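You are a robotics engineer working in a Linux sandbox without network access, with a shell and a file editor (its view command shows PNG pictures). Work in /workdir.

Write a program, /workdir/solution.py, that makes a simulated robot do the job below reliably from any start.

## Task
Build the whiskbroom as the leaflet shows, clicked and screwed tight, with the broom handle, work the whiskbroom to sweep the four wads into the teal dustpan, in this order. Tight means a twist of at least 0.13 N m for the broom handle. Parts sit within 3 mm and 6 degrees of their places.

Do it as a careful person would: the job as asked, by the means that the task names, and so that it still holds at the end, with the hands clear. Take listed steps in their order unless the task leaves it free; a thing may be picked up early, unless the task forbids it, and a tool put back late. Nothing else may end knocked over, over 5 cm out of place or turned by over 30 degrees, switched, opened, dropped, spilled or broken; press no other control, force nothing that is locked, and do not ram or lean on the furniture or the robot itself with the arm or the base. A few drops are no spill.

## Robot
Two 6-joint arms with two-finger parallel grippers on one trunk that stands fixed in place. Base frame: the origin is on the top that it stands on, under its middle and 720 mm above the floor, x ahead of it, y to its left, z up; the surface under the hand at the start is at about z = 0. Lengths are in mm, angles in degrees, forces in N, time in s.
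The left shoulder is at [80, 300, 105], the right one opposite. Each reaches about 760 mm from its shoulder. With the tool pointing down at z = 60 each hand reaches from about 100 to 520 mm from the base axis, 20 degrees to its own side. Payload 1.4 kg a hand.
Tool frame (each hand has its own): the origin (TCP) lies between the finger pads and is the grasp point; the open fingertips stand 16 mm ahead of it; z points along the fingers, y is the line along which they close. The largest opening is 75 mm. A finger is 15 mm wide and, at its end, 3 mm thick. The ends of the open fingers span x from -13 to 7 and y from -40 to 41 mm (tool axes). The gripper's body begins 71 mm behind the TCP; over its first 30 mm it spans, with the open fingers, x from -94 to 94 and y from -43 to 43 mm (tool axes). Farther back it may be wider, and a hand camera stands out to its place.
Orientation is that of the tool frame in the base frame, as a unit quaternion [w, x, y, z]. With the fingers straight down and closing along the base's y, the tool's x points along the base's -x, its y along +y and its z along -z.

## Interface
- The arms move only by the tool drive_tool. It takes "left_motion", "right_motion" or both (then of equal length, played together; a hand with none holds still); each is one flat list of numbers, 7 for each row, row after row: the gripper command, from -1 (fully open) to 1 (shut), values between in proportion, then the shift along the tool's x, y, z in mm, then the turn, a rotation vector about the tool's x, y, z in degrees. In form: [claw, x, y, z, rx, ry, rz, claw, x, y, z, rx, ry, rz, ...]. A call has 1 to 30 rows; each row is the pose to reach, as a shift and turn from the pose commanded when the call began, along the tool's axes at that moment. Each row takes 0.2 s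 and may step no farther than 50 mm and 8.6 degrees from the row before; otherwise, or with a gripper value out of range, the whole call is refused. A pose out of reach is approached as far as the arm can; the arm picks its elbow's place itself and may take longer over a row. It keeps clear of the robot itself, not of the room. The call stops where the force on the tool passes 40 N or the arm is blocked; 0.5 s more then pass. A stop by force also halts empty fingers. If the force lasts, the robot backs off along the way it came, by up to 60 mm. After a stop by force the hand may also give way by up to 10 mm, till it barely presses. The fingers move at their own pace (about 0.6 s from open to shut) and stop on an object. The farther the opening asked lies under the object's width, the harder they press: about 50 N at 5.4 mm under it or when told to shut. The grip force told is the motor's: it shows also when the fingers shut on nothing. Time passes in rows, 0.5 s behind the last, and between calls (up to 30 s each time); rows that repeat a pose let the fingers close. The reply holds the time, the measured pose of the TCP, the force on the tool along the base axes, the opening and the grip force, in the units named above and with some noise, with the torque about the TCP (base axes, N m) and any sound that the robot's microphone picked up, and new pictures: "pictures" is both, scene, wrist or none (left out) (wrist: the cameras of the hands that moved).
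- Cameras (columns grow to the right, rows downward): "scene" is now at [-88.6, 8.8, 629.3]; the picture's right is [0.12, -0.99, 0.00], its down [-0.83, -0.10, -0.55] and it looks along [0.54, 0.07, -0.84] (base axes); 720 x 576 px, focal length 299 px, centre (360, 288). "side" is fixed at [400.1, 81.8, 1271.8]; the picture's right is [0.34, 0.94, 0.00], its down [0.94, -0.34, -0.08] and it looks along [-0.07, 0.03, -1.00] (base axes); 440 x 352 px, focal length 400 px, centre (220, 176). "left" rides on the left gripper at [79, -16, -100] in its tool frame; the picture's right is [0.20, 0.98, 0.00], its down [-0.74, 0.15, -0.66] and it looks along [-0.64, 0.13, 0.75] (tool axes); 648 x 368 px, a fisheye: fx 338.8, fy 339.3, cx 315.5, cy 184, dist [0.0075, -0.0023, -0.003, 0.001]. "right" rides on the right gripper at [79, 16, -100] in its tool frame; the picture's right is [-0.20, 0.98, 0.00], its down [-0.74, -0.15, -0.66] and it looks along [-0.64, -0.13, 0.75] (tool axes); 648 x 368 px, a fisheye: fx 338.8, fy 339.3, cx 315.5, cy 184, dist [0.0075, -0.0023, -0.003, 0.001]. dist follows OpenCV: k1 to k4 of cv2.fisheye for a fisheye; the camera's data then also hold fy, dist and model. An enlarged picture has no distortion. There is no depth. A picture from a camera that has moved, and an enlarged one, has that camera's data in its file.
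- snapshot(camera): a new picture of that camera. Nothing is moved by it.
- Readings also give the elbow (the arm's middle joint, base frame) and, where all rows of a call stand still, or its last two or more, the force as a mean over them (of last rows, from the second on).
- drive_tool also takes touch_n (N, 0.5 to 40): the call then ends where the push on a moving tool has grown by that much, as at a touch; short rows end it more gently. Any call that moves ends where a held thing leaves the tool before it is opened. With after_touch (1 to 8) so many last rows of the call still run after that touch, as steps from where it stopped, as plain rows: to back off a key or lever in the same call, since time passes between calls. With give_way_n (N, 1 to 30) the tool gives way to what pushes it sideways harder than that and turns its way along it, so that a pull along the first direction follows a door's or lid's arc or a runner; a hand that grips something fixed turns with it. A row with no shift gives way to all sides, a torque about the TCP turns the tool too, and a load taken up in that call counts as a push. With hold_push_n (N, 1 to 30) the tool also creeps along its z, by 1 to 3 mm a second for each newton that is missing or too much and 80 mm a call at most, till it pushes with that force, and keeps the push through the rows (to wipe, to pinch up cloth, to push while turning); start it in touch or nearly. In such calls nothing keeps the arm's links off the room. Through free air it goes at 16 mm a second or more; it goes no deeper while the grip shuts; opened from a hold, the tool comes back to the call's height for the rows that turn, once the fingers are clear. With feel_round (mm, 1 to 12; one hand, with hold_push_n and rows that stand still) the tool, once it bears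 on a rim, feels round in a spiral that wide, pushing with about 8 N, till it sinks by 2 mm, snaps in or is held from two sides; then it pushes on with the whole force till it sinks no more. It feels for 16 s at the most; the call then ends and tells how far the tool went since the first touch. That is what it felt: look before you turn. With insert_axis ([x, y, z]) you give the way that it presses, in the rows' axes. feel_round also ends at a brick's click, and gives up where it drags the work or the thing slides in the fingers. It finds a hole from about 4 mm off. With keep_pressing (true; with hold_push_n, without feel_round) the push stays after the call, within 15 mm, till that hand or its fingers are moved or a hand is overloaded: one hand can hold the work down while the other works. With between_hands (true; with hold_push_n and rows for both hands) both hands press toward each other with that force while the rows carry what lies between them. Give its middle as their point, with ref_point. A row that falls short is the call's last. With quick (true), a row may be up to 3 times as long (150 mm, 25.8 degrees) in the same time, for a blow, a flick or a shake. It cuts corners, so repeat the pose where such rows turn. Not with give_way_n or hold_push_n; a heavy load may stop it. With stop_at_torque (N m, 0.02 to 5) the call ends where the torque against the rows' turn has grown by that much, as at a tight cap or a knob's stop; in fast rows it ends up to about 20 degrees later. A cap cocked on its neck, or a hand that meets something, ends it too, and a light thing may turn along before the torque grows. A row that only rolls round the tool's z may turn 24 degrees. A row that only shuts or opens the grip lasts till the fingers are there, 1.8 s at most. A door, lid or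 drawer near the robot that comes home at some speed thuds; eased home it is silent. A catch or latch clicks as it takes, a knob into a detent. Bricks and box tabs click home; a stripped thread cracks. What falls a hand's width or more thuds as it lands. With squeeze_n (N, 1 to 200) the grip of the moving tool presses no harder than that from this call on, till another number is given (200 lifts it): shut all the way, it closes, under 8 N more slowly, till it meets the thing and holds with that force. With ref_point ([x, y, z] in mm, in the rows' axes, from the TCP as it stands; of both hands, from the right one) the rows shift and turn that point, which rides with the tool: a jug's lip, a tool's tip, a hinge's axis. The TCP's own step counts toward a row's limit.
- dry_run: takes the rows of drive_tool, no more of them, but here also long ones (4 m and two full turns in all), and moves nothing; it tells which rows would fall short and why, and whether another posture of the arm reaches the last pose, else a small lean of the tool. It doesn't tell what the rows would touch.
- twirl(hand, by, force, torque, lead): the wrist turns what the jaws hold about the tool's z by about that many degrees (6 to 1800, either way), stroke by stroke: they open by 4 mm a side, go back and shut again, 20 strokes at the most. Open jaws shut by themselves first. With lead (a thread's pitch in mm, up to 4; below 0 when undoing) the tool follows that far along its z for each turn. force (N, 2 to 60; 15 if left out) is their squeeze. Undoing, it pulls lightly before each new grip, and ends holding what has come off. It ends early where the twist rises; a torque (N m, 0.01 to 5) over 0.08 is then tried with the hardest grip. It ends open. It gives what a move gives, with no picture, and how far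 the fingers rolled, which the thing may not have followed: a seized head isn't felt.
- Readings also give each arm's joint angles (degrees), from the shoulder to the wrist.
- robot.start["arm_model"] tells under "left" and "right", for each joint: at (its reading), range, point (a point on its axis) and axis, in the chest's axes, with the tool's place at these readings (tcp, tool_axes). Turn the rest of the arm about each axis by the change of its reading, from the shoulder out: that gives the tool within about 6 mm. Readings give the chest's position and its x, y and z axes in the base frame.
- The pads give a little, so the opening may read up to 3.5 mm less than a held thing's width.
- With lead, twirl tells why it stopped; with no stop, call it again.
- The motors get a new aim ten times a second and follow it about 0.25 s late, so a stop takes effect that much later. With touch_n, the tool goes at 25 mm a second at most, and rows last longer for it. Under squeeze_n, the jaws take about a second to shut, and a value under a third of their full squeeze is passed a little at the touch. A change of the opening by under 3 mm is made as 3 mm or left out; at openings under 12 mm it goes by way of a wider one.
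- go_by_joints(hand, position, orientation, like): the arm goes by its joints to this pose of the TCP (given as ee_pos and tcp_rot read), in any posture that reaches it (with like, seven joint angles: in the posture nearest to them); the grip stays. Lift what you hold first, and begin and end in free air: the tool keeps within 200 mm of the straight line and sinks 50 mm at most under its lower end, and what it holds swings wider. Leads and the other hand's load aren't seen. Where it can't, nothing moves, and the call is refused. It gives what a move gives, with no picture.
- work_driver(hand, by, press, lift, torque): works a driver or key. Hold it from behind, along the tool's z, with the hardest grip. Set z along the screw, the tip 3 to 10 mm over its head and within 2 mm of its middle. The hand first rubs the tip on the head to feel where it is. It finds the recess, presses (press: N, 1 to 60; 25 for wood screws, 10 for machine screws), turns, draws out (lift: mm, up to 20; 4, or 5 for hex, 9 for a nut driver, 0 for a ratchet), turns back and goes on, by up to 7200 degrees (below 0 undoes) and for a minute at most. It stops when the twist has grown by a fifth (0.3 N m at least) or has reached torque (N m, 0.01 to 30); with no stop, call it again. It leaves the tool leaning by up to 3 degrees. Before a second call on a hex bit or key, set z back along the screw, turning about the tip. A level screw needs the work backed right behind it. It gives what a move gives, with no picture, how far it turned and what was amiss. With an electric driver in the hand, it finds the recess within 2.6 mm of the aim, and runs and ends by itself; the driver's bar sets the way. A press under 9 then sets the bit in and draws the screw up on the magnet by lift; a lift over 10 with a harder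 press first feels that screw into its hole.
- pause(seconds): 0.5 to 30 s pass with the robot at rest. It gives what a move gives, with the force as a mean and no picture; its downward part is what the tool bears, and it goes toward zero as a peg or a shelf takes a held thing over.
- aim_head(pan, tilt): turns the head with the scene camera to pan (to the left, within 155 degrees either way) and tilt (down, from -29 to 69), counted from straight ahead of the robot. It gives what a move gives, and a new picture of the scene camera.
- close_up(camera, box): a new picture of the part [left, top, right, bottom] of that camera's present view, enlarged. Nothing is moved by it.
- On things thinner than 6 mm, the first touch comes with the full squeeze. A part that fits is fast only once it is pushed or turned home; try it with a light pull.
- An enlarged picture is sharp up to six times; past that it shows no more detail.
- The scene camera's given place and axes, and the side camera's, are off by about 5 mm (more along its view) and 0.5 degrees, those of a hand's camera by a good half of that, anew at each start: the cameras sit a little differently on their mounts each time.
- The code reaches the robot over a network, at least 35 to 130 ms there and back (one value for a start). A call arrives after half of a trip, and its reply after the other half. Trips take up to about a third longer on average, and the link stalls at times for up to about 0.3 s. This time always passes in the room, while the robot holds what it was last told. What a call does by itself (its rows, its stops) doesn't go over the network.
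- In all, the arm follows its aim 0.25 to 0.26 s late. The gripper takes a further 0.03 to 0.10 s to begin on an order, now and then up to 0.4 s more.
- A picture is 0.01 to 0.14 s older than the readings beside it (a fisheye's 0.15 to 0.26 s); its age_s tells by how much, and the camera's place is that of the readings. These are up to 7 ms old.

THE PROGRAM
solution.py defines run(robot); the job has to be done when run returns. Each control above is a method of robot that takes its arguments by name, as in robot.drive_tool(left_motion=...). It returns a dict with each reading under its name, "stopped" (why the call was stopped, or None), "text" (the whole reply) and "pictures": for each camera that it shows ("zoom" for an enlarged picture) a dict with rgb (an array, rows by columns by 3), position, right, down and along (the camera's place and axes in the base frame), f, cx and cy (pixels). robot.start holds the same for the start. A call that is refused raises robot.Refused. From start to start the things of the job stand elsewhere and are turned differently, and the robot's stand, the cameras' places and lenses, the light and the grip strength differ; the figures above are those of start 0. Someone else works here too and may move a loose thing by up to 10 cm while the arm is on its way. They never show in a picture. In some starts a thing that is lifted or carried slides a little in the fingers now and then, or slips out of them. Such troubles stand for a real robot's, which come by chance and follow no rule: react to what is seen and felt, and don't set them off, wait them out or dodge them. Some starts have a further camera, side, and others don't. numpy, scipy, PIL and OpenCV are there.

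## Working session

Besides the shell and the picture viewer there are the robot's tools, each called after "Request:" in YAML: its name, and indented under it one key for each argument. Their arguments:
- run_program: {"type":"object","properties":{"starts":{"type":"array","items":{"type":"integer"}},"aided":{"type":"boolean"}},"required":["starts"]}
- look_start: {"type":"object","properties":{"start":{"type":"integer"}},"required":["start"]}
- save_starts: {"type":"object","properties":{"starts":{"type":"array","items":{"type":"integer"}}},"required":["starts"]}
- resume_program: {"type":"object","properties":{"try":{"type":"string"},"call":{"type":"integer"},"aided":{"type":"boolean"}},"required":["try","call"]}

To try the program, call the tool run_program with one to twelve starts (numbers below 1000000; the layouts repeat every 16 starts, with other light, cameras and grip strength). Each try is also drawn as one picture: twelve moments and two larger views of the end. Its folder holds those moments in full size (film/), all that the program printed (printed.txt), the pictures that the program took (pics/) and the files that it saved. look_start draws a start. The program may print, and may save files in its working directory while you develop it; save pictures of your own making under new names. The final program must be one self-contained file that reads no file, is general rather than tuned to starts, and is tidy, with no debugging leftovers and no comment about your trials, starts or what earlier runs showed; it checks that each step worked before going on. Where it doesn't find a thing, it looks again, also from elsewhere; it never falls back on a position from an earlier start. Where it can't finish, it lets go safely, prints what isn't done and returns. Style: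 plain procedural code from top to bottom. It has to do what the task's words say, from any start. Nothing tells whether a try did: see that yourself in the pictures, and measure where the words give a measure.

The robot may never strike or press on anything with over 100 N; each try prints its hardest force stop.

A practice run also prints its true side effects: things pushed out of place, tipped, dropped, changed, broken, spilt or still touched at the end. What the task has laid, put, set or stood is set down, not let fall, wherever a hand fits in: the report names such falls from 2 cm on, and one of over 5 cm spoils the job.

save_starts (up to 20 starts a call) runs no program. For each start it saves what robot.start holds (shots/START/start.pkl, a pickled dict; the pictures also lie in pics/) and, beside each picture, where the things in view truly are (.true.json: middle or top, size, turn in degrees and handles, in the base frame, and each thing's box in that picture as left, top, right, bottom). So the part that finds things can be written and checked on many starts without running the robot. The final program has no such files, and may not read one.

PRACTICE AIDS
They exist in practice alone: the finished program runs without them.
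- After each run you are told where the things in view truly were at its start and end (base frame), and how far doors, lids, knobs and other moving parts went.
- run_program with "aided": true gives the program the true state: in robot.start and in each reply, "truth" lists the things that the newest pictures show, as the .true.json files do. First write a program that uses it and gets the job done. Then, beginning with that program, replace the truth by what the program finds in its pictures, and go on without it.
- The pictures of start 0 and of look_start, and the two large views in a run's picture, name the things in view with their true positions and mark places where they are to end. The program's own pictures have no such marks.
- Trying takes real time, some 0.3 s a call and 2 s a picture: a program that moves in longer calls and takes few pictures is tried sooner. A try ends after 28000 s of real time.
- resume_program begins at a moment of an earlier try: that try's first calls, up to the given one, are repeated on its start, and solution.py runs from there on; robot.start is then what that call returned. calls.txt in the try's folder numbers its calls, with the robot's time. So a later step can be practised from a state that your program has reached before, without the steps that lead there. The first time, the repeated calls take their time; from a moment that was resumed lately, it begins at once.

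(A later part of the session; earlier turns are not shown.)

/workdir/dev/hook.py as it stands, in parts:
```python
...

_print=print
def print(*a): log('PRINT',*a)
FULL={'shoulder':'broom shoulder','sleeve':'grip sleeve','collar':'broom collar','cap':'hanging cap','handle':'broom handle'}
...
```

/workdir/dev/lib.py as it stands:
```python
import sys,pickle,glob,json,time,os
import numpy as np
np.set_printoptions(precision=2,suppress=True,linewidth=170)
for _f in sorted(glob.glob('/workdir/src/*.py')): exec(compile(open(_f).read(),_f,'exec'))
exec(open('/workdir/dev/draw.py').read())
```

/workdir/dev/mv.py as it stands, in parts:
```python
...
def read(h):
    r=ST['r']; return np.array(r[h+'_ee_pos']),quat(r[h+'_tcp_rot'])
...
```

Request:
run_program:
  starts: [96,98,99,100,101,103,105,106]
  aided: true

```text
start 96: the program crashed; ended at 91 s after 52 calls; force stops 0; side effects: none; picture: runs/026_start96/film.png
truly, at the start (base frame, mm): bristle bar middle [395.0, 41.0, 95.0], turned -92.0 degrees; broom collar middle [467.0, -158.0, 6.0], turned -95.0 degrees; grip sleeve middle [232.0, -142.0, 33.0], turned 127.0 degrees; bristle tuft middle [362.0, 317.0, 58.0], turned -92.0 degrees; bristle tuft middle [361.0, 257.0, 58.0], turned -92.0 degrees; bristle tuft middle [359.0, 197.0, 58.0], turned -92.0 degrees; bristle tuft middle [252.0, 320.0, 58.0], turned -92.0 degrees; bristle tuft middle [251.0, 260.0, 58.0], turned -92.0 degrees; bristle tuft middle [249.0, 200.0, 58.0], turned -92.0 degrees; broom shoulder middle [374.0, -171.0, 47.0], turned -92.0 degrees; broom handle middle [294.0, -146.0, 67.0], turned -92.0 degrees; hanging cap middle [268.0, -225.0, 22.0], turned 65.0 degrees; teal dustpan middle [491.0, 615.0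, 32.0], turned -93.0 degrees; orange tissue wad middle [304.0, 438.0, 13.0], turned 167.0 degrees; small yellow t-shirt middle [606.0, 229.0, 32.0], its own corners (two of the hem, then the upper outer ends) [[527.0, 225.0, 1.0], [599.0, 233.0, 1.0], [655.0, 131.0, 1.0], [551.0, 306.0, 1.0]], the middle of its top edge [690.0, 206.0, 5.0], 21% lying open; whiskbroom leaflet middle [601.0, -145.0, 133.0], turned -88.0 degrees
truly, at the end (base frame, mm): bristle bar middle [395.0, 41.0, 95.0], turned -92.0 degrees; broom collar middle [467.0, -158.0, 6.0], turned -95.0 degrees; grip sleeve middle [232.0, -142.0, 33.0], turned 127.0 degrees; bristle tuft middle [362.0, 317.0, 58.0], turned -92.0 degrees; bristle tuft middle [361.0, 257.0, 58.0], turned -92.0 degrees; bristle tuft middle [359.0, 197.0, 58.0], turned -92.0 degrees; bristle tuft middle [252.0, 320.0, 58.0], turned -92.0 degrees; bristle tuft middle [251.0, 260.0, 58.0], turned -92.0 degrees; bristle tuft middle [249.0, 200.0, 58.0], turned -92.0 degrees; broom shoulder middle [374.0, -171.0, 47.0], turned -92.0 degrees; broom handle middle [294.0, -146.0, 67.0], turned -92.0 degrees; hanging cap middle [268.0, -225.0, 22.0], turned 65.0 degrees; teal dustpan middle [491.0, 615.0, 32.0], turned -93.0 degrees; purple tissue wad middle [323.0, 533.0, 14.0], turned -7.0 degrees; orange tissue wad middle [304.0, 438.0, 13.0], turned 167.0 degrees; green tissue wad middle [241.0, 523.0, 13.0], turned 1.0 degrees
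Traceback (most recent call last):
  File "solution.py", line 1933, in run
    try: experiment(robot)
         ~~~~~~~~~~^^^^^^^
  File "solution.py", line 1971, in experiment
    begin(robot); get_ready(); checkpoint('ready')
                  ~~~~~~~~~^^
  File "solution.py", line 1520, in get_ready
    find_parts(loose, wide, PARTS_MIDDLE, 260)
    ~~~~~~~~~~^^^^^^^^^^^^^^^^^^^^^^^^^^^^^^^^
  File "solution.py", line 927, in find_parts
    pose, fit = best_pose(name, views, place)
                ~~~~~~~~~^^^^^^^^^^^^^^^^^^^^
  File "solution.py", line 1941, in g
    r=f(*a,**k); log(f.__name__,*[x for x in a if isinstance(x,str)],show(r)); return r
                 ~~~^^^^^^^^^^^^^^^^^^^^^^^^^^^^^^^^^^^^^^^^^^^^^^^^^^^^^^^^^
  File "solution.py", line 1897, in log
    def log(*a): print(f"[{NCALL[0]} t={world['reading']['t']:.0f} cpu={time.process_time():.0f}]",*a,file=_LOG)
                 ~~~~~^^^^^^^^^^^^^^^^^^^^^^^^^^^^^^^^^^^^^^^^^^^^^^^^^^^^^^^^^^^^^^^^^^^^^^^^^^^^^^^^^^^^^^^^^^
TypeError: print() got an unexpected keyword argument 'file'

During handling of the above exception, another exception occurred:

Traceback (most recent call last):
  File "solution.py", line 1934, in run
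    except Exception: log(traceback.format_exc()); _print('ERROR')
                      ~~~^^^^^^^^^^^^^^^^^^^^^^^^
  File "solution.py", line 1897, in log
    def log(*a): print(f"[{NCALL[0]} t={world['reading']['t']:.0f} cpu={time.process_time():.0f}]",*a,file=_LOG)
                 ~~~~~^^^^^^^^^^^^^^^^^^^^^^^^^^^^^^^^^^^^^^^^^^^^^^^^^^^^^^^^^^^^^^^^^^^^^^^^^^^^^^^^^^^^^^^^^^
TypeError: print() got an unexpected keyword argument 'file'

start 98: the program crashed; ended at 92 s after 50 calls; force stops 0; side effects: none; picture: runs/026_start98/film.png
truly, at the start (base frame, mm): bristle bar middle [365.0, 40.0, 95.0], turned -90.0 degrees; broom collar middle [418.0, -165.0, 6.0], turned -141.0 degrees; grip sleeve middle [197.0, -178.0, 33.0], turned -138.0 degrees; bristle tuft middle [325.0, 315.0, 58.0], turned -90.0 degrees; bristle tuft middle [325.0, 255.0, 58.0], turned -90.0 degrees; bristle tuft middle [325.0, 195.0, 58.0], turned -90.0 degrees; bristle tuft middle [215.0, 315.0, 58.0], turned -90.0 degrees; bristle tuft middle [215.0, 255.0, 58.0], turned -90.0 degrees; bristle tuft middle [215.0, 195.0, 58.0], turned -90.0 degrees; broom shoulder middle [350.0, -173.0, 47.0], turned -90.0 degrees; broom handle middle [270.0, -150.0, 67.0], turned -90.0 degrees; hanging cap middle [335.0, -289.0, 13.0], turned -55.0 degrees; teal dustpan middle [466.0, 480.0, 32.0], turned 176.0 degrees; small yellow t-shirt middle [556.0, 229.0, 32.0], its own corners (two of the hem, then the upper outer ends) [[477.0, 225.0, 1.0], [549.0, 233.0, 1.0], [605.0, 131.0, 1.0], [501.0, 306.0, 1.0]], the middle of its top edge [640.0, 206.0, 5.0], 21% lying open; whiskbroom leaflet middle [553.0, -160.0, 133.0], turned -90.0 degrees; orange tissue wad middle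 [273.0, 424.0, 13.0], turned 143.0 degrees
truly, at the end (base frame, mm): bristle bar middle [365.0, 40.0, 95.0], turned -90.0 degrees; broom collar middle [418.0, -165.0, 6.0], turned -141.0 degrees; grip sleeve middle [197.0, -178.0, 33.0], turned -138.0 degrees; bristle tuft middle [325.0, 315.0, 58.0], turned -90.0 degrees; bristle tuft middle [325.0, 255.0, 58.0], turned -90.0 degrees; bristle tuft middle [325.0, 195.0, 58.0], turned -90.0 degrees; bristle tuft middle [215.0, 315.0, 58.0], turned -90.0 degrees; bristle tuft middle [215.0, 255.0, 58.0], turned -90.0 degrees; bristle tuft middle [215.0, 195.0, 58.0], turned -90.0 degrees; broom shoulder middle [350.0, -173.0, 47.0], turned -90.0 degrees; broom handle middle [270.0, -150.0, 67.0], turned -90.0 degrees; hanging cap middle [335.0, -289.0, 13.0], turned -55.0 degrees; teal dustpan middle [466.0, 480.0, 32.0], turned 176.0 degrees; purple tissue wad middle [266.0, 515.0, 14.0], turned 6.0 degrees; orange tissue wad middle [273.0, 424.0, 13.0], turned 143.0 degrees; green tissue wad middle [186.0, 529.0, 13.0], turned -2.0 degrees
Traceback (most recent call last):
  File "solution.py", line 1933, in run
    try: experiment(robot)
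         ~~~~~~~~~~^^^^^^^
  File "solution.py", line 1971, in experiment
    begin(robot); get_ready(); checkpoint('ready')
                  ~~~~~~~~~^^
  File "solution.py", line 1520, in get_ready
    find_parts(loose, wide, PARTS_MIDDLE, 260)
    ~~~~~~~~~~^^^^^^^^^^^^^^^^^^^^^^^^^^^^^^^^
  File "solution.py", line 927, in find_parts
    pose, fit = best_pose(name, views, place)
                ~~~~~~~~~^^^^^^^^^^^^^^^^^^^^
  File "solution.py", line 1941, in g
    r=f(*a,**k); log(f.__name__,*[x for x in a if isinstance(x,str)],show(r)); return r
                 ~~~^^^^^^^^^^^^^^^^^^^^^^^^^^^^^^^^^^^^^^^^^^^^^^^^^^^^^^^^^
  File "solution.py", line 1897, in log
    def log(*a): print(f"[{NCALL[0]} t={world['reading']['t']:.0f} cpu={time.process_time():.0f}]",*a,file=_LOG)
                 ~~~~~^^^^^^^^^^^^^^^^^^^^^^^^^^^^^^^^^^^^^^^^^^^^^^^^^^^^^^^^^^^^^^^^^^^^^^^^^^^^^^^^^^^^^^^^^^
TypeError: print() got an unexpected keyword argument 'file'

During handling of the above exception, another exception occurred:

Traceback (most recent call last):
  File "solution.py", line 1934, in run
    except Exception: log(traceback.format_exc()); _print('ERROR')
                      ~~~^^^^^^^^^^^^^^^^^^^^^^^^
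  File "solution.py", line 1897, in log
    def log(*a): print(f"[{NCALL[0]} t={world['reading']['t']:.0f} cpu={time.process_time():.0f}]",*a,file=_LOG)
                 ~~~~~^^^^^^^^^^^^^^^^^^^^^^^^^^^^^^^^^^^^^^^^^^^^^^^^^^^^^^^^^^^^^^^^^^^^^^^^^^^^^^^^^^^^^^^^^^
TypeError: print() got an unexpected keyword argument 'file'

start 99: the program crashed; ended at 93 s after 51 calls; force stops 0; side effects: none; picture: runs/026_start99/film.png
truly, at the start (base frame, mm): bristle bar middle [432.0, 39.0, 95.0], turned -91.0 degrees; broom collar middle [286.0, -171.0, 15.0], turned -57.0 degrees; grip sleeve middle [365.0, -240.0, 33.0], turned 150.0 degrees; bristle tuft middle [397.0, 314.0, 58.0], turned -91.0 degrees; bristle tuft middle [396.0, 254.0, 58.0], turned -91.0 degrees; bristle tuft middle [395.0, 194.0, 58.0], turned -91.0 degrees; bristle tuft middle [288.0, 317.0, 58.0], turned -91.0 degrees; bristle tuft middle [286.0, 257.0, 58.0], turned -91.0 degrees; bristle tuft middle [285.0, 197.0, 58.0], turned -91.0 degrees; broom shoulder middle [435.0, -205.0, 23.0], turned 94.0 degrees; broom handle middle [333.0, -149.0, 67.0], turned -91.0 degrees; hanging cap middle [276.0, -287.0, 9.0], turned -160.0 degrees; teal dustpan middle [557.0, 549.0, 32.0], turned 97.0 degrees; orange tissue wad middle [364.0, 452.0, 13.0], turned 167.0 degrees; red tissue wad middle [288.0, 438.0, 13.0], turned 27.0 degrees; green tissue wad middle [295.0, 512.0, 13.0], turned 8.0 degrees
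truly, at the end (base frame, mm): bristle bar middle [432.0, 39.0, 95.0], turned -91.0 degrees; broom collar middle [286.0, -171.0, 15.0], turned -57.0 degrees; grip sleeve middle [365.0, -240.0, 33.0], turned 150.0 degrees; bristle tuft middle [397.0, 314.0, 58.0], turned -91.0 degrees; bristle tuft middle [396.0, 254.0, 58.0], turned -91.0 degrees; bristle tuft middle [395.0, 194.0, 58.0], turned -91.0 degrees; bristle tuft middle [288.0, 317.0, 58.0], turned -91.0 degrees; bristle tuft middle [286.0, 257.0, 58.0], turned -91.0 degrees; bristle tuft middle [285.0, 197.0, 58.0], turned -91.0 degrees; broom shoulder middle [435.0, -205.0, 23.0], turned 94.0 degrees; broom handle middle [333.0, -149.0, 67.0], turned -91.0 degrees; hanging cap middle [276.0, -287.0, 9.0], turned -160.0 degrees; teal dustpan middle [557.0, 549.0, 32.0], turned 97.0 degrees; purple tissue wad middle [392.0, 540.0, 14.0], turned 5.0 degrees; orange tissue wad middle [364.0, 452.0, 13.0], turned 167.0 degrees; green tissue wad middle [295.0, 512.0, 13.0], turned 8.0 degrees
Traceback (most recent call last):
  File "solution.py", line 1933, in run
    try: experiment(robot)
         ~~~~~~~~~~^^^^^^^
  File "solution.py", line 1971, in experiment
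    begin(robot); get_ready(); checkpoint('ready')
                  ~~~~~~~~~^^
  File "solution.py", line 1520, in get_ready
    find_parts(loose, wide, PARTS_MIDDLE, 260)
    ~~~~~~~~~~^^^^^^^^^^^^^^^^^^^^^^^^^^^^^^^^
  File "solution.py", line 927, in find_parts
    pose, fit = best_pose(name, views, place)
                ~~~~~~~~~^^^^^^^^^^^^^^^^^^^^
  File "solution.py", line 1941, in g
    r=f(*a,**k); log(f.__name__,*[x for x in a if isinstance(x,str)],show(r)); return r
                 ~~~^^^^^^^^^^^^^^^^^^^^^^^^^^^^^^^^^^^^^^^^^^^^^^^^^^^^^^^^^
  File "solution.py", line 1897, in log
    def log(*a): print(f"[{NCALL[0]} t={world['reading']['t']:.0f} cpu={time.process_time():.0f}]",*a,file=_LOG)
                 ~~~~~^^^^^^^^^^^^^^^^^^^^^^^^^^^^^^^^^^^^^^^^^^^^^^^^^^^^^^^^^^^^^^^^^^^^^^^^^^^^^^^^^^^^^^^^^^
TypeError: print() got an unexpected keyword argument 'file'

During handling of the above exception, another exception occurred:

Traceback (most recent call last):
  File "solution.py", line 1934, in run
    except Exception: log(traceback.format_exc()); _print('ERROR')
                      ~~~^^^^^^^^^^^^^^^^^^^^^^^^
  File "solution.py", line 1897, in log
    def log(*a): print(f"[{NCALL[0]} t={world['reading']['t']:.0f} cpu={time.process_time():.0f}]",*a,file=_LOG)
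                 ~~~~~^^^^^^^^^^^^^^^^^^^^^^^^^^^^^^^^^^^^^^^^^^^^^^^^^^^^^^^^^^^^^^^^^^^^^^^^^^^^^^^^^^^^^^^^^^
TypeError: print() got an unexpected keyword argument 'file'

start 100: the program crashed; ended at 93 s after 51 calls; force stops 0; side effects: none; picture: runs/026_start100/film.png
truly, at the start (base frame, mm): bristle bar middle [448.0, 29.0, 95.0], turned -83.0 degrees; broom collar middle [506.0, -135.0, 12.0], turned -100.0 degrees; grip sleeve middle [300.0, -188.0, 33.0], turned 61.0 degrees; bristle tuft middle [374.0, 297.0, 58.0], turned -83.0 degrees; bristle tuft middle [382.0, 238.0, 58.0], turned -83.0 degrees; bristle tuft middle [389.0, 178.0, 58.0], turned -83.0 degrees; bristle tuft middle [265.0, 283.0, 58.0], turned -83.0 degrees; bristle tuft middle [272.0, 224.0, 58.0], turned -83.0 degrees; bristle tuft middle [280.0, 164.0, 58.0], turned -83.0 degrees; broom shoulder middle [460.0, -184.0, 47.0], turned -83.0 degrees; broom handle middle [378.0, -171.0, 67.0], turned -83.0 degrees; hanging cap middle [394.0, -270.0, 22.0], turned -22.0 degrees; teal dustpan middle [580.0, 451.0, 32.0], turned -176.0 degrees; orange tissue wad middle [389.0, 466.0, 13.0], turned 171.0 degrees; red tissue wad middle [294.0, 438.0, 13.0], turned -17.0 degrees; green tissue wad middle [287.0, 506.0, 13.0], turned 2.0 degrees
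truly, at the end (base frame, mm): bristle bar middle [448.0, 29.0, 95.0], turned -83.0 degrees; broom collar middle [506.0, -135.0, 12.0], turned -100.0 degrees; grip sleeve middle [300.0, -188.0, 33.0], turned 61.0 degrees; bristle tuft middle [374.0, 297.0, 58.0], turned -83.0 degrees; bristle tuft middle [382.0, 238.0, 58.0], turned -83.0 degrees; bristle tuft middle [389.0, 178.0, 58.0], turned -83.0 degrees; bristle tuft middle [265.0, 283.0, 58.0], turned -83.0 degrees; bristle tuft middle [272.0, 224.0, 58.0], turned -83.0 degrees; bristle tuft middle [280.0, 164.0, 58.0], turned -83.0 degrees; broom shoulder middle [460.0, -184.0, 47.0], turned -83.0 degrees; broom handle middle [378.0, -171.0, 67.0], turned -83.0 degrees; hanging cap middle [394.0, -270.0, 22.0], turned -22.0 degrees; teal dustpan middle [580.0, 451.0, 32.0], turned -176.0 degrees; purple tissue wad middle [393.0, 535.0, 14.0], turned 19.0 degrees; orange tissue wad middle [389.0, 466.0, 13.0], turned 171.0 degrees; green tissue wad middle [287.0, 506.0, 13.0], turned 2.0 degrees
Traceback (most recent call last):
  File "solution.py", line 1933, in run
    try: experiment(robot)
         ~~~~~~~~~~^^^^^^^
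  File "solution.py", line 1971, in experiment
    begin(robot); get_ready(); checkpoint('ready')
                  ~~~~~~~~~^^
  File "solution.py", line 1520, in get_ready
    find_parts(loose, wide, PARTS_MIDDLE, 260)
    ~~~~~~~~~~^^^^^^^^^^^^^^^^^^^^^^^^^^^^^^^^
  File "solution.py", line 927, in find_parts
    pose, fit = best_pose(name, views, place)
                ~~~~~~~~~^^^^^^^^^^^^^^^^^^^^
  File "solution.py", line 1941, in g
    r=f(*a,**k); log(f.__name__,*[x for x in a if isinstance(x,str)],show(r)); return r
                 ~~~^^^^^^^^^^^^^^^^^^^^^^^^^^^^^^^^^^^^^^^^^^^^^^^^^^^^^^^^^
  File "solution.py", line 1897, in log
    def log(*a): print(f"[{NCALL[0]} t={world['reading']['t']:.0f} cpu={time.process_time():.0f}]",*a,file=_LOG)
                 ~~~~~^^^^^^^^^^^^^^^^^^^^^^^^^^^^^^^^^^^^^^^^^^^^^^^^^^^^^^^^^^^^^^^^^^^^^^^^^^^^^^^^^^^^^^^^^^
TypeError: print() got an unexpected keyword argument 'file'

During handling of the above exception, another exception occurred:

Traceback (most recent call last):
  File "solution.py", line 1934, in run
    except Exception: log(traceback.format_exc()); _print('ERROR')
                      ~~~^^^^^^^^^^^^^^^^^^^^^^^^
  File "solution.py", line 1897, in log
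    def log(*a): print(f"[{NCALL[0]} t={world['reading']['t']:.0f} cpu={time.process_time():.0f}]",*a,file=_LOG)
                 ~~~~~^^^^^^^^^^^^^^^^^^^^^^^^^^^^^^^^^^^^^^^^^^^^^^^^^^^^^^^^^^^^^^^^^^^^^^^^^^^^^^^^^^^^^^^^^^
TypeError: print() got an unexpected keyword argument 'file'

start 101: the program crashed; ended at 93 s after 51 calls; force stops 0; side effects: none; picture: runs/026_start101/film.png
truly, at the start (base frame, mm): bristle bar middle [415.0, 40.0, 95.0], turned -90.0 degrees; broom collar middle [279.0, -319.0, 6.0], turned -38.0 degrees; grip sleeve middle [293.0, -205.0, 33.0], turned -38.0 degrees; bristle tuft middle [375.0, 315.0, 58.0], turned -90.0 degrees; bristle tuft middle [375.0, 255.0, 58.0], turned -90.0 degrees; bristle tuft middle [375.0, 195.0, 58.0], turned -90.0 degrees; bristle tuft middle [265.0, 315.0, 58.0], turned -90.0 degrees; bristle tuft middle [265.0, 255.0, 58.0], turned -90.0 degrees; bristle tuft middle [265.0, 195.0, 58.0], turned -90.0 degrees; broom shoulder middle [392.0, -272.0, 22.0], turned -101.0 degrees; broom handle middle [320.0, -150.0, 67.0], turned -90.0 degrees; hanging cap middle [231.0, -193.0, 22.0], turned -112.0 degrees; teal dustpan middle [518.0, 480.0, 32.0], turned 173.0 degrees; orange tissue wad middle [313.0, 439.0, 13.0], turned 169.0 degrees; whiskbroom leaflet middle [572.0, -154.0, 133.0], turned -88.0 degrees; red tissue wad middle [243.0, 432.0, 13.0], turned 4.0 degrees
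truly, at the end (base frame, mm): bristle bar middle [415.0, 40.0, 95.0], turned -90.0 degrees; broom collar middle [279.0, -319.0, 6.0], turned -38.0 degrees; grip sleeve middle [293.0, -205.0, 33.0], turned -38.0 degrees; bristle tuft middle [375.0, 315.0, 58.0], turned -90.0 degrees; bristle tuft middle [375.0, 255.0, 58.0], turned -90.0 degrees; bristle tuft middle [375.0, 195.0, 58.0], turned -90.0 degrees; bristle tuft middle [265.0, 315.0, 58.0], turned -90.0 degrees; bristle tuft middle [265.0, 255.0, 58.0], turned -90.0 degrees; bristle tuft middle [265.0, 195.0, 58.0], turned -90.0 degrees; broom shoulder middle [392.0, -272.0, 22.0], turned -101.0 degrees; broom handle middle [320.0, -150.0, 67.0], turned -90.0 degrees; hanging cap middle [231.0, -193.0, 22.0], turned -112.0 degrees; teal dustpan middle [518.0, 480.0, 32.0], turned 173.0 degrees; purple tissue wad middle [314.0, 530.0, 14.0], turned 1.0 degrees; orange tissue wad middle [313.0, 439.0, 13.0], turned 169.0 degrees; green tissue wad middle [254.0, 498.0, 13.0], turned 13.0 degrees
Traceback (most recent call last):
  File "solution.py", line 1933, in run
    try: experiment(robot)
         ~~~~~~~~~~^^^^^^^
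  File "solution.py", line 1971, in experiment
    begin(robot); get_ready(); checkpoint('ready')
                  ~~~~~~~~~^^
  File "solution.py", line 1520, in get_ready
    find_parts(loose, wide, PARTS_MIDDLE, 260)
    ~~~~~~~~~~^^^^^^^^^^^^^^^^^^^^^^^^^^^^^^^^
  File "solution.py", line 927, in find_parts
    pose, fit = best_pose(name, views, place)
                ~~~~~~~~~^^^^^^^^^^^^^^^^^^^^
  File "solution.py", line 1941, in g
    r=f(*a,**k); log(f.__name__,*[x for x in a if isinstance(x,str)],show(r)); return r
                 ~~~^^^^^^^^^^^^^^^^^^^^^^^^^^^^^^^^^^^^^^^^^^^^^^^^^^^^^^^^^
  File "solution.py", line 1897, in log
    def log(*a): print(f"[{NCALL[0]} t={world['reading']['t']:.0f} cpu={time.process_time():.0f}]",*a,file=_LOG)
                 ~~~~~^^^^^^^^^^^^^^^^^^^^^^^^^^^^^^^^^^^^^^^^^^^^^^^^^^^^^^^^^^^^^^^^^^^^^^^^^^^^^^^^^^^^^^^^^^
TypeError: print() got an unexpected keyword argument 'file'

During handling of the above exception, another exception occurred:

Traceback (most recent call last):
  File "solution.py", line 1934, in run
    except Exception: log(traceback.format_exc()); _print('ERROR')
                      ~~~^^^^^^^^^^^^^^^^^^^^^^^^
  File "solution.py", line 1897, in log
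    def log(*a): print(f"[{NCALL[0]} t={world['reading']['t']:.0f} cpu={time.process_time():.0f}]",*a,file=_LOG)
                 ~~~~~^^^^^^^^^^^^^^^^^^^^^^^^^^^^^^^^^^^^^^^^^^^^^^^^^^^^^^^^^^^^^^^^^^^^^^^^^^^^^^^^^^^^^^^^^^
TypeError: print() got an unexpected keyword argument 'file'

start 103: the program crashed; ended at 85 s after 50 calls; force stops 0; side effects: none; picture: runs/026_start103/film.png
truly, at the start (base frame, mm): bristle bar middle [415.0, 40.0, 95.0], turned -90.0 degrees; broom collar middle [420.0, -303.0, 6.0], turned -69.0 degrees; grip sleeve middle [226.0, -138.0, 33.0], turned -157.0 degrees; bristle tuft middle [375.0, 315.0, 58.0], turned -90.0 degrees; bristle tuft middle [375.0, 255.0, 58.0], turned -90.0 degrees; bristle tuft middle [375.0, 195.0, 58.0], turned -90.0 degrees; bristle tuft middle [265.0, 315.0, 58.0], turned -90.0 degrees; bristle tuft middle [265.0, 255.0, 58.0], turned -90.0 degrees; bristle tuft middle [265.0, 195.0, 58.0], turned -90.0 degrees; broom shoulder middle [400.0, -173.0, 47.0], turned -90.0 degrees; broom handle middle [320.0, -150.0, 67.0], turned -90.0 degrees; hanging cap middle [304.0, -274.0, 17.0], turned -15.0 degrees; teal dustpan middle [518.0, 494.0, 32.0], turned 165.0 degrees; orange tissue wad middle [326.0, 440.0, 13.0], turned 163.0 degrees; small yellow t-shirt middle [606.0, 229.0, 32.0], its own corners (two of the hem, then the upper outer ends) [[527.0, 225.0, 1.0], [599.0, 233.0, 1.0], [655.0, 131.0, 1.0], [551.0, 306.0, 1.0]], the middle of its top edge [690.0, 206.0, 5.0], 21% lying open; red tissue wad middle [251.0, 443.0, 13.0], turned 13.0 degrees
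truly, at the end (base frame, mm): bristle bar middle [415.0, 40.0, 95.0], turned -90.0 degrees; broom collar middle [420.0, -303.0, 6.0], turned -69.0 degrees; grip sleeve middle [226.0, -138.0, 33.0], turned -157.0 degrees; bristle tuft middle [375.0, 315.0, 58.0], turned -90.0 degrees; bristle tuft middle [375.0, 255.0, 58.0], turned -90.0 degrees; bristle tuft middle [375.0, 195.0, 58.0], turned -90.0 degrees; bristle tuft middle [265.0, 315.0, 58.0], turned -90.0 degrees; bristle tuft middle [265.0, 255.0, 58.0], turned -90.0 degrees; bristle tuft middle [265.0, 195.0, 58.0], turned -90.0 degrees; broom shoulder middle [400.0, -173.0, 47.0], turned -90.0 degrees; broom handle middle [320.0, -150.0, 67.0], turned -90.0 degrees; hanging cap middle [304.0, -274.0, 17.0], turned -15.0 degrees; teal dustpan middle [518.0, 494.0, 32.0], turned 165.0 degrees; purple tissue wad middle [327.0, 509.0, 14.0], turned -5.0 degrees; orange tissue wad middle [326.0, 440.0, 13.0], turned 163.0 degrees; green tissue wad middle [242.0, 524.0, 13.0], turned 21.0 degrees
Traceback (most recent call last):
  File "solution.py", line 1933, in run
    try: experiment(robot)
         ~~~~~~~~~~^^^^^^^
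  File "solution.py", line 1971, in experiment
    begin(robot); get_ready(); checkpoint('ready')
                  ~~~~~~~~~^^
  File "solution.py", line 1520, in get_ready
    find_parts(loose, wide, PARTS_MIDDLE, 260)
    ~~~~~~~~~~^^^^^^^^^^^^^^^^^^^^^^^^^^^^^^^^
  File "solution.py", line 927, in find_parts
    pose, fit = best_pose(name, views, place)
                ~~~~~~~~~^^^^^^^^^^^^^^^^^^^^
  File "solution.py", line 1941, in g
    r=f(*a,**k); log(f.__name__,*[x for x in a if isinstance(x,str)],show(r)); return r
                 ~~~^^^^^^^^^^^^^^^^^^^^^^^^^^^^^^^^^^^^^^^^^^^^^^^^^^^^^^^^^
  File "solution.py", line 1897, in log
    def log(*a): print(f"[{NCALL[0]} t={world['reading']['t']:.0f} cpu={time.process_time():.0f}]",*a,file=_LOG)
                 ~~~~~^^^^^^^^^^^^^^^^^^^^^^^^^^^^^^^^^^^^^^^^^^^^^^^^^^^^^^^^^^^^^^^^^^^^^^^^^^^^^^^^^^^^^^^^^^
TypeError: print() got an unexpected keyword argument 'file'

During handling of the above exception, another exception occurred:

Traceback (most recent call last):
  File "solution.py", line 1934, in run
    except Exception: log(traceback.format_exc()); _print('ERROR')
                      ~~~^^^^^^^^^^^^^^^^^^^^^^^^
  File "solution.py", line 1897, in log
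    def log(*a): print(f"[{NCALL[0]} t={world['reading']['t']:.0f} cpu={time.process_time():.0f}]",*a,file=_LOG)
                 ~~~~~^^^^^^^^^^^^^^^^^^^^^^^^^^^^^^^^^^^^^^^^^^^^^^^^^^^^^^^^^^^^^^^^^^^^^^^^^^^^^^^^^^^^^^^^^^
TypeError: print() got an unexpected keyword argument 'file'

start 105: the program crashed; ended at 93 s after 53 calls; force stops 0; side effects: none; picture: runs/026_start105/film.png
truly, at the start (base frame, mm): bristle bar middle [415.0, 40.0, 95.0], turned -90.0 degrees; broom collar middle [343.0, -339.0, 6.0], turned 71.0 degrees; grip sleeve middle [294.0, -259.0, 33.0], turned -36.0 degrees; bristle tuft middle [375.0, 315.0, 58.0], turned -90.0 degrees; bristle tuft middle [375.0, 255.0, 58.0], turned -90.0 degrees; bristle tuft middle [375.0, 195.0, 58.0], turned -90.0 degrees; bristle tuft middle [265.0, 315.0, 58.0], turned -90.0 degrees; bristle tuft middle [265.0, 255.0, 58.0], turned -90.0 degrees; bristle tuft middle [265.0, 195.0, 58.0], turned -90.0 degrees; broom shoulder middle [400.0, -173.0, 47.0], turned -90.0 degrees; broom handle middle [320.0, -150.0, 67.0], turned -90.0 degrees; hanging cap middle [474.0, -138.0, 12.0], turned -96.0 degrees; teal dustpan middle [518.0, 479.0, 32.0], turned 178.0 degrees; orange tissue wad middle [316.0, 443.0, 13.0], turned 171.0 degrees; small yellow t-shirt middle [606.0, 229.0, 32.0], its own corners (two of the hem, then the upper outer ends) [[527.0, 225.0, 1.0], [599.0, 233.0, 1.0], [655.0, 131.0, 1.0], [551.0, 306.0, 1.0]], the middle of its top edge [690.0, 206.0, 5.0], 21% lying open; red tissue wad middle [233.0, 428.0, 13.0], turned 6.0 degrees
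truly, at the end (base frame, mm): bristle bar middle [415.0, 40.0, 95.0], turned -90.0 degrees; broom collar middle [343.0, -339.0, 6.0], turned 71.0 degrees; grip sleeve middle [294.0, -259.0, 33.0], turned -36.0 degrees; bristle tuft middle [375.0, 315.0, 58.0], turned -90.0 degrees; bristle tuft middle [375.0, 255.0, 58.0], turned -90.0 degrees; bristle tuft middle [375.0, 195.0, 58.0], turned -90.0 degrees; bristle tuft middle [265.0, 315.0, 58.0], turned -90.0 degrees; bristle tuft middle [265.0, 255.0, 58.0], turned -90.0 degrees; bristle tuft middle [265.0, 195.0, 58.0], turned -90.0 degrees; broom shoulder middle [400.0, -173.0, 47.0], turned -90.0 degrees; broom handle middle [320.0, -150.0, 67.0], turned -90.0 degrees; hanging cap middle [474.0, -138.0, 12.0], turned -96.0 degrees; teal dustpan middle [518.0, 479.0, 32.0], turned 178.0 degrees; purple tissue wad middle [348.0, 535.0, 14.0], turned -4.0 degrees; orange tissue wad middle [316.0, 443.0, 13.0], turned 171.0 degrees; green tissue wad middle [254.0, 503.0, 13.0], turned 18.0 degrees
Traceback (most recent call last):
  File "solution.py", line 1933, in run
    try: experiment(robot)
         ~~~~~~~~~~^^^^^^^
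  File "solution.py", line 1971, in experiment
    begin(robot); get_ready(); checkpoint('ready')
                  ~~~~~~~~~^^
  File "solution.py", line 1520, in get_ready
    find_parts(loose, wide, PARTS_MIDDLE, 260)
    ~~~~~~~~~~^^^^^^^^^^^^^^^^^^^^^^^^^^^^^^^^
  File "solution.py", line 927, in find_parts
    pose, fit = best_pose(name, views, place)
                ~~~~~~~~~^^^^^^^^^^^^^^^^^^^^
  File "solution.py", line 1941, in g
    r=f(*a,**k); log(f.__name__,*[x for x in a if isinstance(x,str)],show(r)); return r
                 ~~~^^^^^^^^^^^^^^^^^^^^^^^^^^^^^^^^^^^^^^^^^^^^^^^^^^^^^^^^^
  File "solution.py", line 1897, in log
    def log(*a): print(f"[{NCALL[0]} t={world['reading']['t']:.0f} cpu={time.process_time():.0f}]",*a,file=_LOG)
                 ~~~~~^^^^^^^^^^^^^^^^^^^^^^^^^^^^^^^^^^^^^^^^^^^^^^^^^^^^^^^^^^^^^^^^^^^^^^^^^^^^^^^^^^^^^^^^^^
TypeError: print() got an unexpected keyword argument 'file'

During handling of the above exception, another exception occurred:

Traceback (most recent call last):
  File "solution.py", line 1934, in run
    except Exception: log(traceback.format_exc()); _print('ERROR')
                      ~~~^^^^^^^^^^^^^^^^^^^^^^^^
  File "solution.py", line 1897, in log
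    def log(*a): print(f"[{NCALL[0]} t={world['reading']['t']:.0f} cpu={time.process_time():.0f}]",*a,file=_LOG)
                 ~~~~~^^^^^^^^^^^^^^^^^^^^^^^^^^^^^^^^^^^^^^^^^^^^^^^^^^^^^^^^^^^^^^^^^^^^^^^^^^^^^^^^^^^^^^^^^^
TypeError: print() got an unexpected keyword argument 'file'

start 106: the program crashed; ended at 82 s after 48 calls; force stops 0; side effects: none; picture: runs/026_start106/film.png
truly, at the start (base frame, mm): bristle bar middle [408.0, 56.0, 95.0], turned -89.0 degrees; broom collar middle [390.0, -324.0, 6.0], turned -37.0 degrees; grip sleeve middle [465.0, -206.0, 12.0], turned 91.0 degrees; bristle tuft middle [365.0, 331.0, 58.0], turned -89.0 degrees; bristle tuft middle [366.0, 271.0, 58.0], turned -89.0 degrees; bristle tuft middle [366.0, 211.0, 58.0], turned -89.0 degrees; bristle tuft middle [255.0, 330.0, 58.0], turned -89.0 degrees; bristle tuft middle [256.0, 270.0, 58.0], turned -89.0 degrees; bristle tuft middle [256.0, 210.0, 58.0], turned -89.0 degrees; broom shoulder middle [251.0, -133.0, 23.0], turned -96.0 degrees; broom handle middle [315.0, -135.0, 67.0], turned -89.0 degrees; hanging cap middle [338.0, -350.0, 13.0], turned -75.0 degrees; teal dustpan middle [518.0, 510.0, 32.0], turned 166.0 degrees; orange tissue wad middle [327.0, 423.0, 13.0], turned 163.0 degrees; small yellow t-shirt middle [606.0, 229.0, 32.0], its own corners (two of the hem, then the upper outer ends) [[527.0, 225.0, 1.0], [599.0, 233.0, 1.0], [655.0, 131.0, 1.0], [551.0, 306.0, 1.0]], the middle of its top edge [690.0, 206.0, 5.0], 21% lying open; red tissue wad middle [235.0, 442.0, 13.0], turned -29.0 degrees
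truly, at the end (base frame, mm): bristle bar middle [408.0, 56.0, 95.0], turned -89.0 degrees; broom collar middle [390.0, -324.0, 6.0], turned -37.0 degrees; grip sleeve middle [465.0, -206.0, 12.0], turned 91.0 degrees; bristle tuft middle [365.0, 331.0, 58.0], turned -89.0 degrees; bristle tuft middle [366.0, 271.0, 58.0], turned -89.0 degrees; bristle tuft middle [366.0, 211.0, 58.0], turned -89.0 degrees; bristle tuft middle [255.0, 330.0, 58.0], turned -89.0 degrees; bristle tuft middle [256.0, 270.0, 58.0], turned -89.0 degrees; bristle tuft middle [256.0, 210.0, 58.0], turned -89.0 degrees; broom shoulder middle [251.0, -133.0, 23.0], turned -96.0 degrees; broom handle middle [315.0, -135.0, 67.0], turned -89.0 degrees; hanging cap middle [338.0, -350.0, 13.0], turned -75.0 degrees; teal dustpan middle [518.0, 510.0, 32.0], turned 166.0 degrees; purple tissue wad middle [329.0, 522.0, 14.0], turned 6.0 degrees; orange tissue wad middle [327.0, 423.0, 13.0], turned 163.0 degrees; green tissue wad middle [237.0, 514.0, 13.0], turned 6.0 degrees
Traceback (most recent call last):
  File "solution.py", line 1933, in run
    try: experiment(robot)
         ~~~~~~~~~~^^^^^^^
  File "solution.py", line 1971, in experiment
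    begin(robot); get_ready(); checkpoint('ready')
                  ~~~~~~~~~^^
  File "solution.py", line 1520, in get_ready
    find_parts(loose, wide, PARTS_MIDDLE, 260)
    ~~~~~~~~~~^^^^^^^^^^^^^^^^^^^^^^^^^^^^^^^^
  File "solution.py", line 927, in find_parts
    pose, fit = best_pose(name, views, place)
                ~~~~~~~~~^^^^^^^^^^^^^^^^^^^^
  File "solution.py", line 1941, in g
    r=f(*a,**k); log(f.__name__,*[x for x in a if isinstance(x,str)],show(r)); return r
                 ~~~^^^^^^^^^^^^^^^^^^^^^^^^^^^^^^^^^^^^^^^^^^^^^^^^^^^^^^^^^
  File "solution.py", line 1897, in log
    def log(*a): print(f"[{NCALL[0]} t={world['reading']['t']:.0f} cpu={time.process_time():.0f}]",*a,file=_LOG)
                 ~~~~~^^^^^^^^^^^^^^^^^^^^^^^^^^^^^^^^^^^^^^^^^^^^^^^^^^^^^^^^^^^^^^^^^^^^^^^^^^^^^^^^^^^^^^^^^^
TypeError: print() got an unexpected keyword argument 'file'

During handling of the above exception, another exception occurred:

Traceback (most recent call last):
  File "solution.py", line 1934, in run
    except Exception: log(traceback.format_exc()); _print('ERROR')
                      ~~~^^^^^^^^^^^^^^^^^^^^^^^^
  File "solution.py", line 1897, in log
    def log(*a): print(f"[{NCALL[0]} t={world['reading']['t']:.0f} cpu={time.process_time():.0f}]",*a,file=_LOG)
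                 ~~~~~^^^^^^^^^^^^^^^^^^^^^^^^^^^^^^^^^^^^^^^^^^^^^^^^^^^^^^^^^^^^^^^^^^^^^^^^^^^^^^^^^^^^^^^^^^
TypeError: print() got an unexpected keyword argument 'file'
```

```bash
cd /workdir && python - <<'E'
s=open('dev/hook.py').read()
s=s.replace('''def log(*a): print(f"[''','''import builtins; _print=builtins.print
def log(*a): _print(f"[''').replace("_print=print\n","")
open('dev/hook.py','w').write(s)
E
./mk e10; cat dev/fake.py | head -30; cat > /tmp/names.py <<'E'
import ast,sys,builtins
src=open('/workdir/solution.py').read(); t=ast.parse(src)
import symtable
top=symtable.symtable(src,'s','exec'); defined={s.get_name() for s in top.get_symbols() if s.is_assigned() or s.is_imported() or s.is_namespace()}|set(dir(builtins))
def walk(t):
    for s in t.get_symbols():
        if s.is_global() and s.is_referenced() and s.get_name() not in defined: print('undefined',s.get_name(),'in',t.get_name())
    for c in t.get_children(): walk(c)
walk(top)
E
cp /tmp/names.py dev/names.py; python dev/names.py; cd /tmp && python - <<'E'
import runpy
g=runpy.run_path('/workdir/solution.py'); g['world']['reading']={'t':0}; g['print']('x'); print(open('/tmp/log.txt').read())
E
```

```text
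exec(open('/workdir/dev/lib.py').read())
from scipy.spatial.transform import Rotation as Rot
class Fake:
    def __init__(s,n):
        s.start=pickle.load(open(f'/workdir/shots/{n}/start.pkl','rb')); s.r=dict(s.start); s.cmd={}
        world['reading']=s.r
        for h in SIDE: s.cmd[h]=read_pose(h)
    def drive_tool(s,**k):
        for h in SIDE:
            if h+'_motion' in k:
                R=np.reshape(k[h+'_motion'],(-1,7)); P=[np.eye(4)]+[shift(r[1:4])@turn(r[4:]) for r in R]
                for a,b in zip(P,P[1:]):
                    c=change_between(a,b); assert length(c[:3])<50 and length(c[3:])<8.6,c
                s.cmd[h]=s.cmd[h]@P[-1]; s.r=dict(s.r); s.r[h+'_ee_pos']=s.cmd[h][:3,3]; s.r[h+'_tcp_rot']=Rot.from_matrix(s.cmd[h][:3,:3]).as_quat()[[3,0,1,2]]
                s.r['t']+=0.2*len(R)+.6; s.r[h+'_width']=(1-R[-1,0])*37.5
        return s.r
    def pause(s,seconds): s.r['t']+=seconds; return s.r
if __name__=='__main__':
    begin(Fake(8)); world['margin']=25; put_room('left'); rise()
    for hand in SIDE:
        for j in SURVEY[hand]+[PARKED]:
            t=time.time(); p=find_path(hand,np.array(j,float)); travel(hand,np.array(j,float)); print(hand,len(p),round(clearance_test(hand)(read_joints(hand))),world['reading']['t'],round(time.time()-t,2))
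[0 t=0 cpu=1] PRINT x
```

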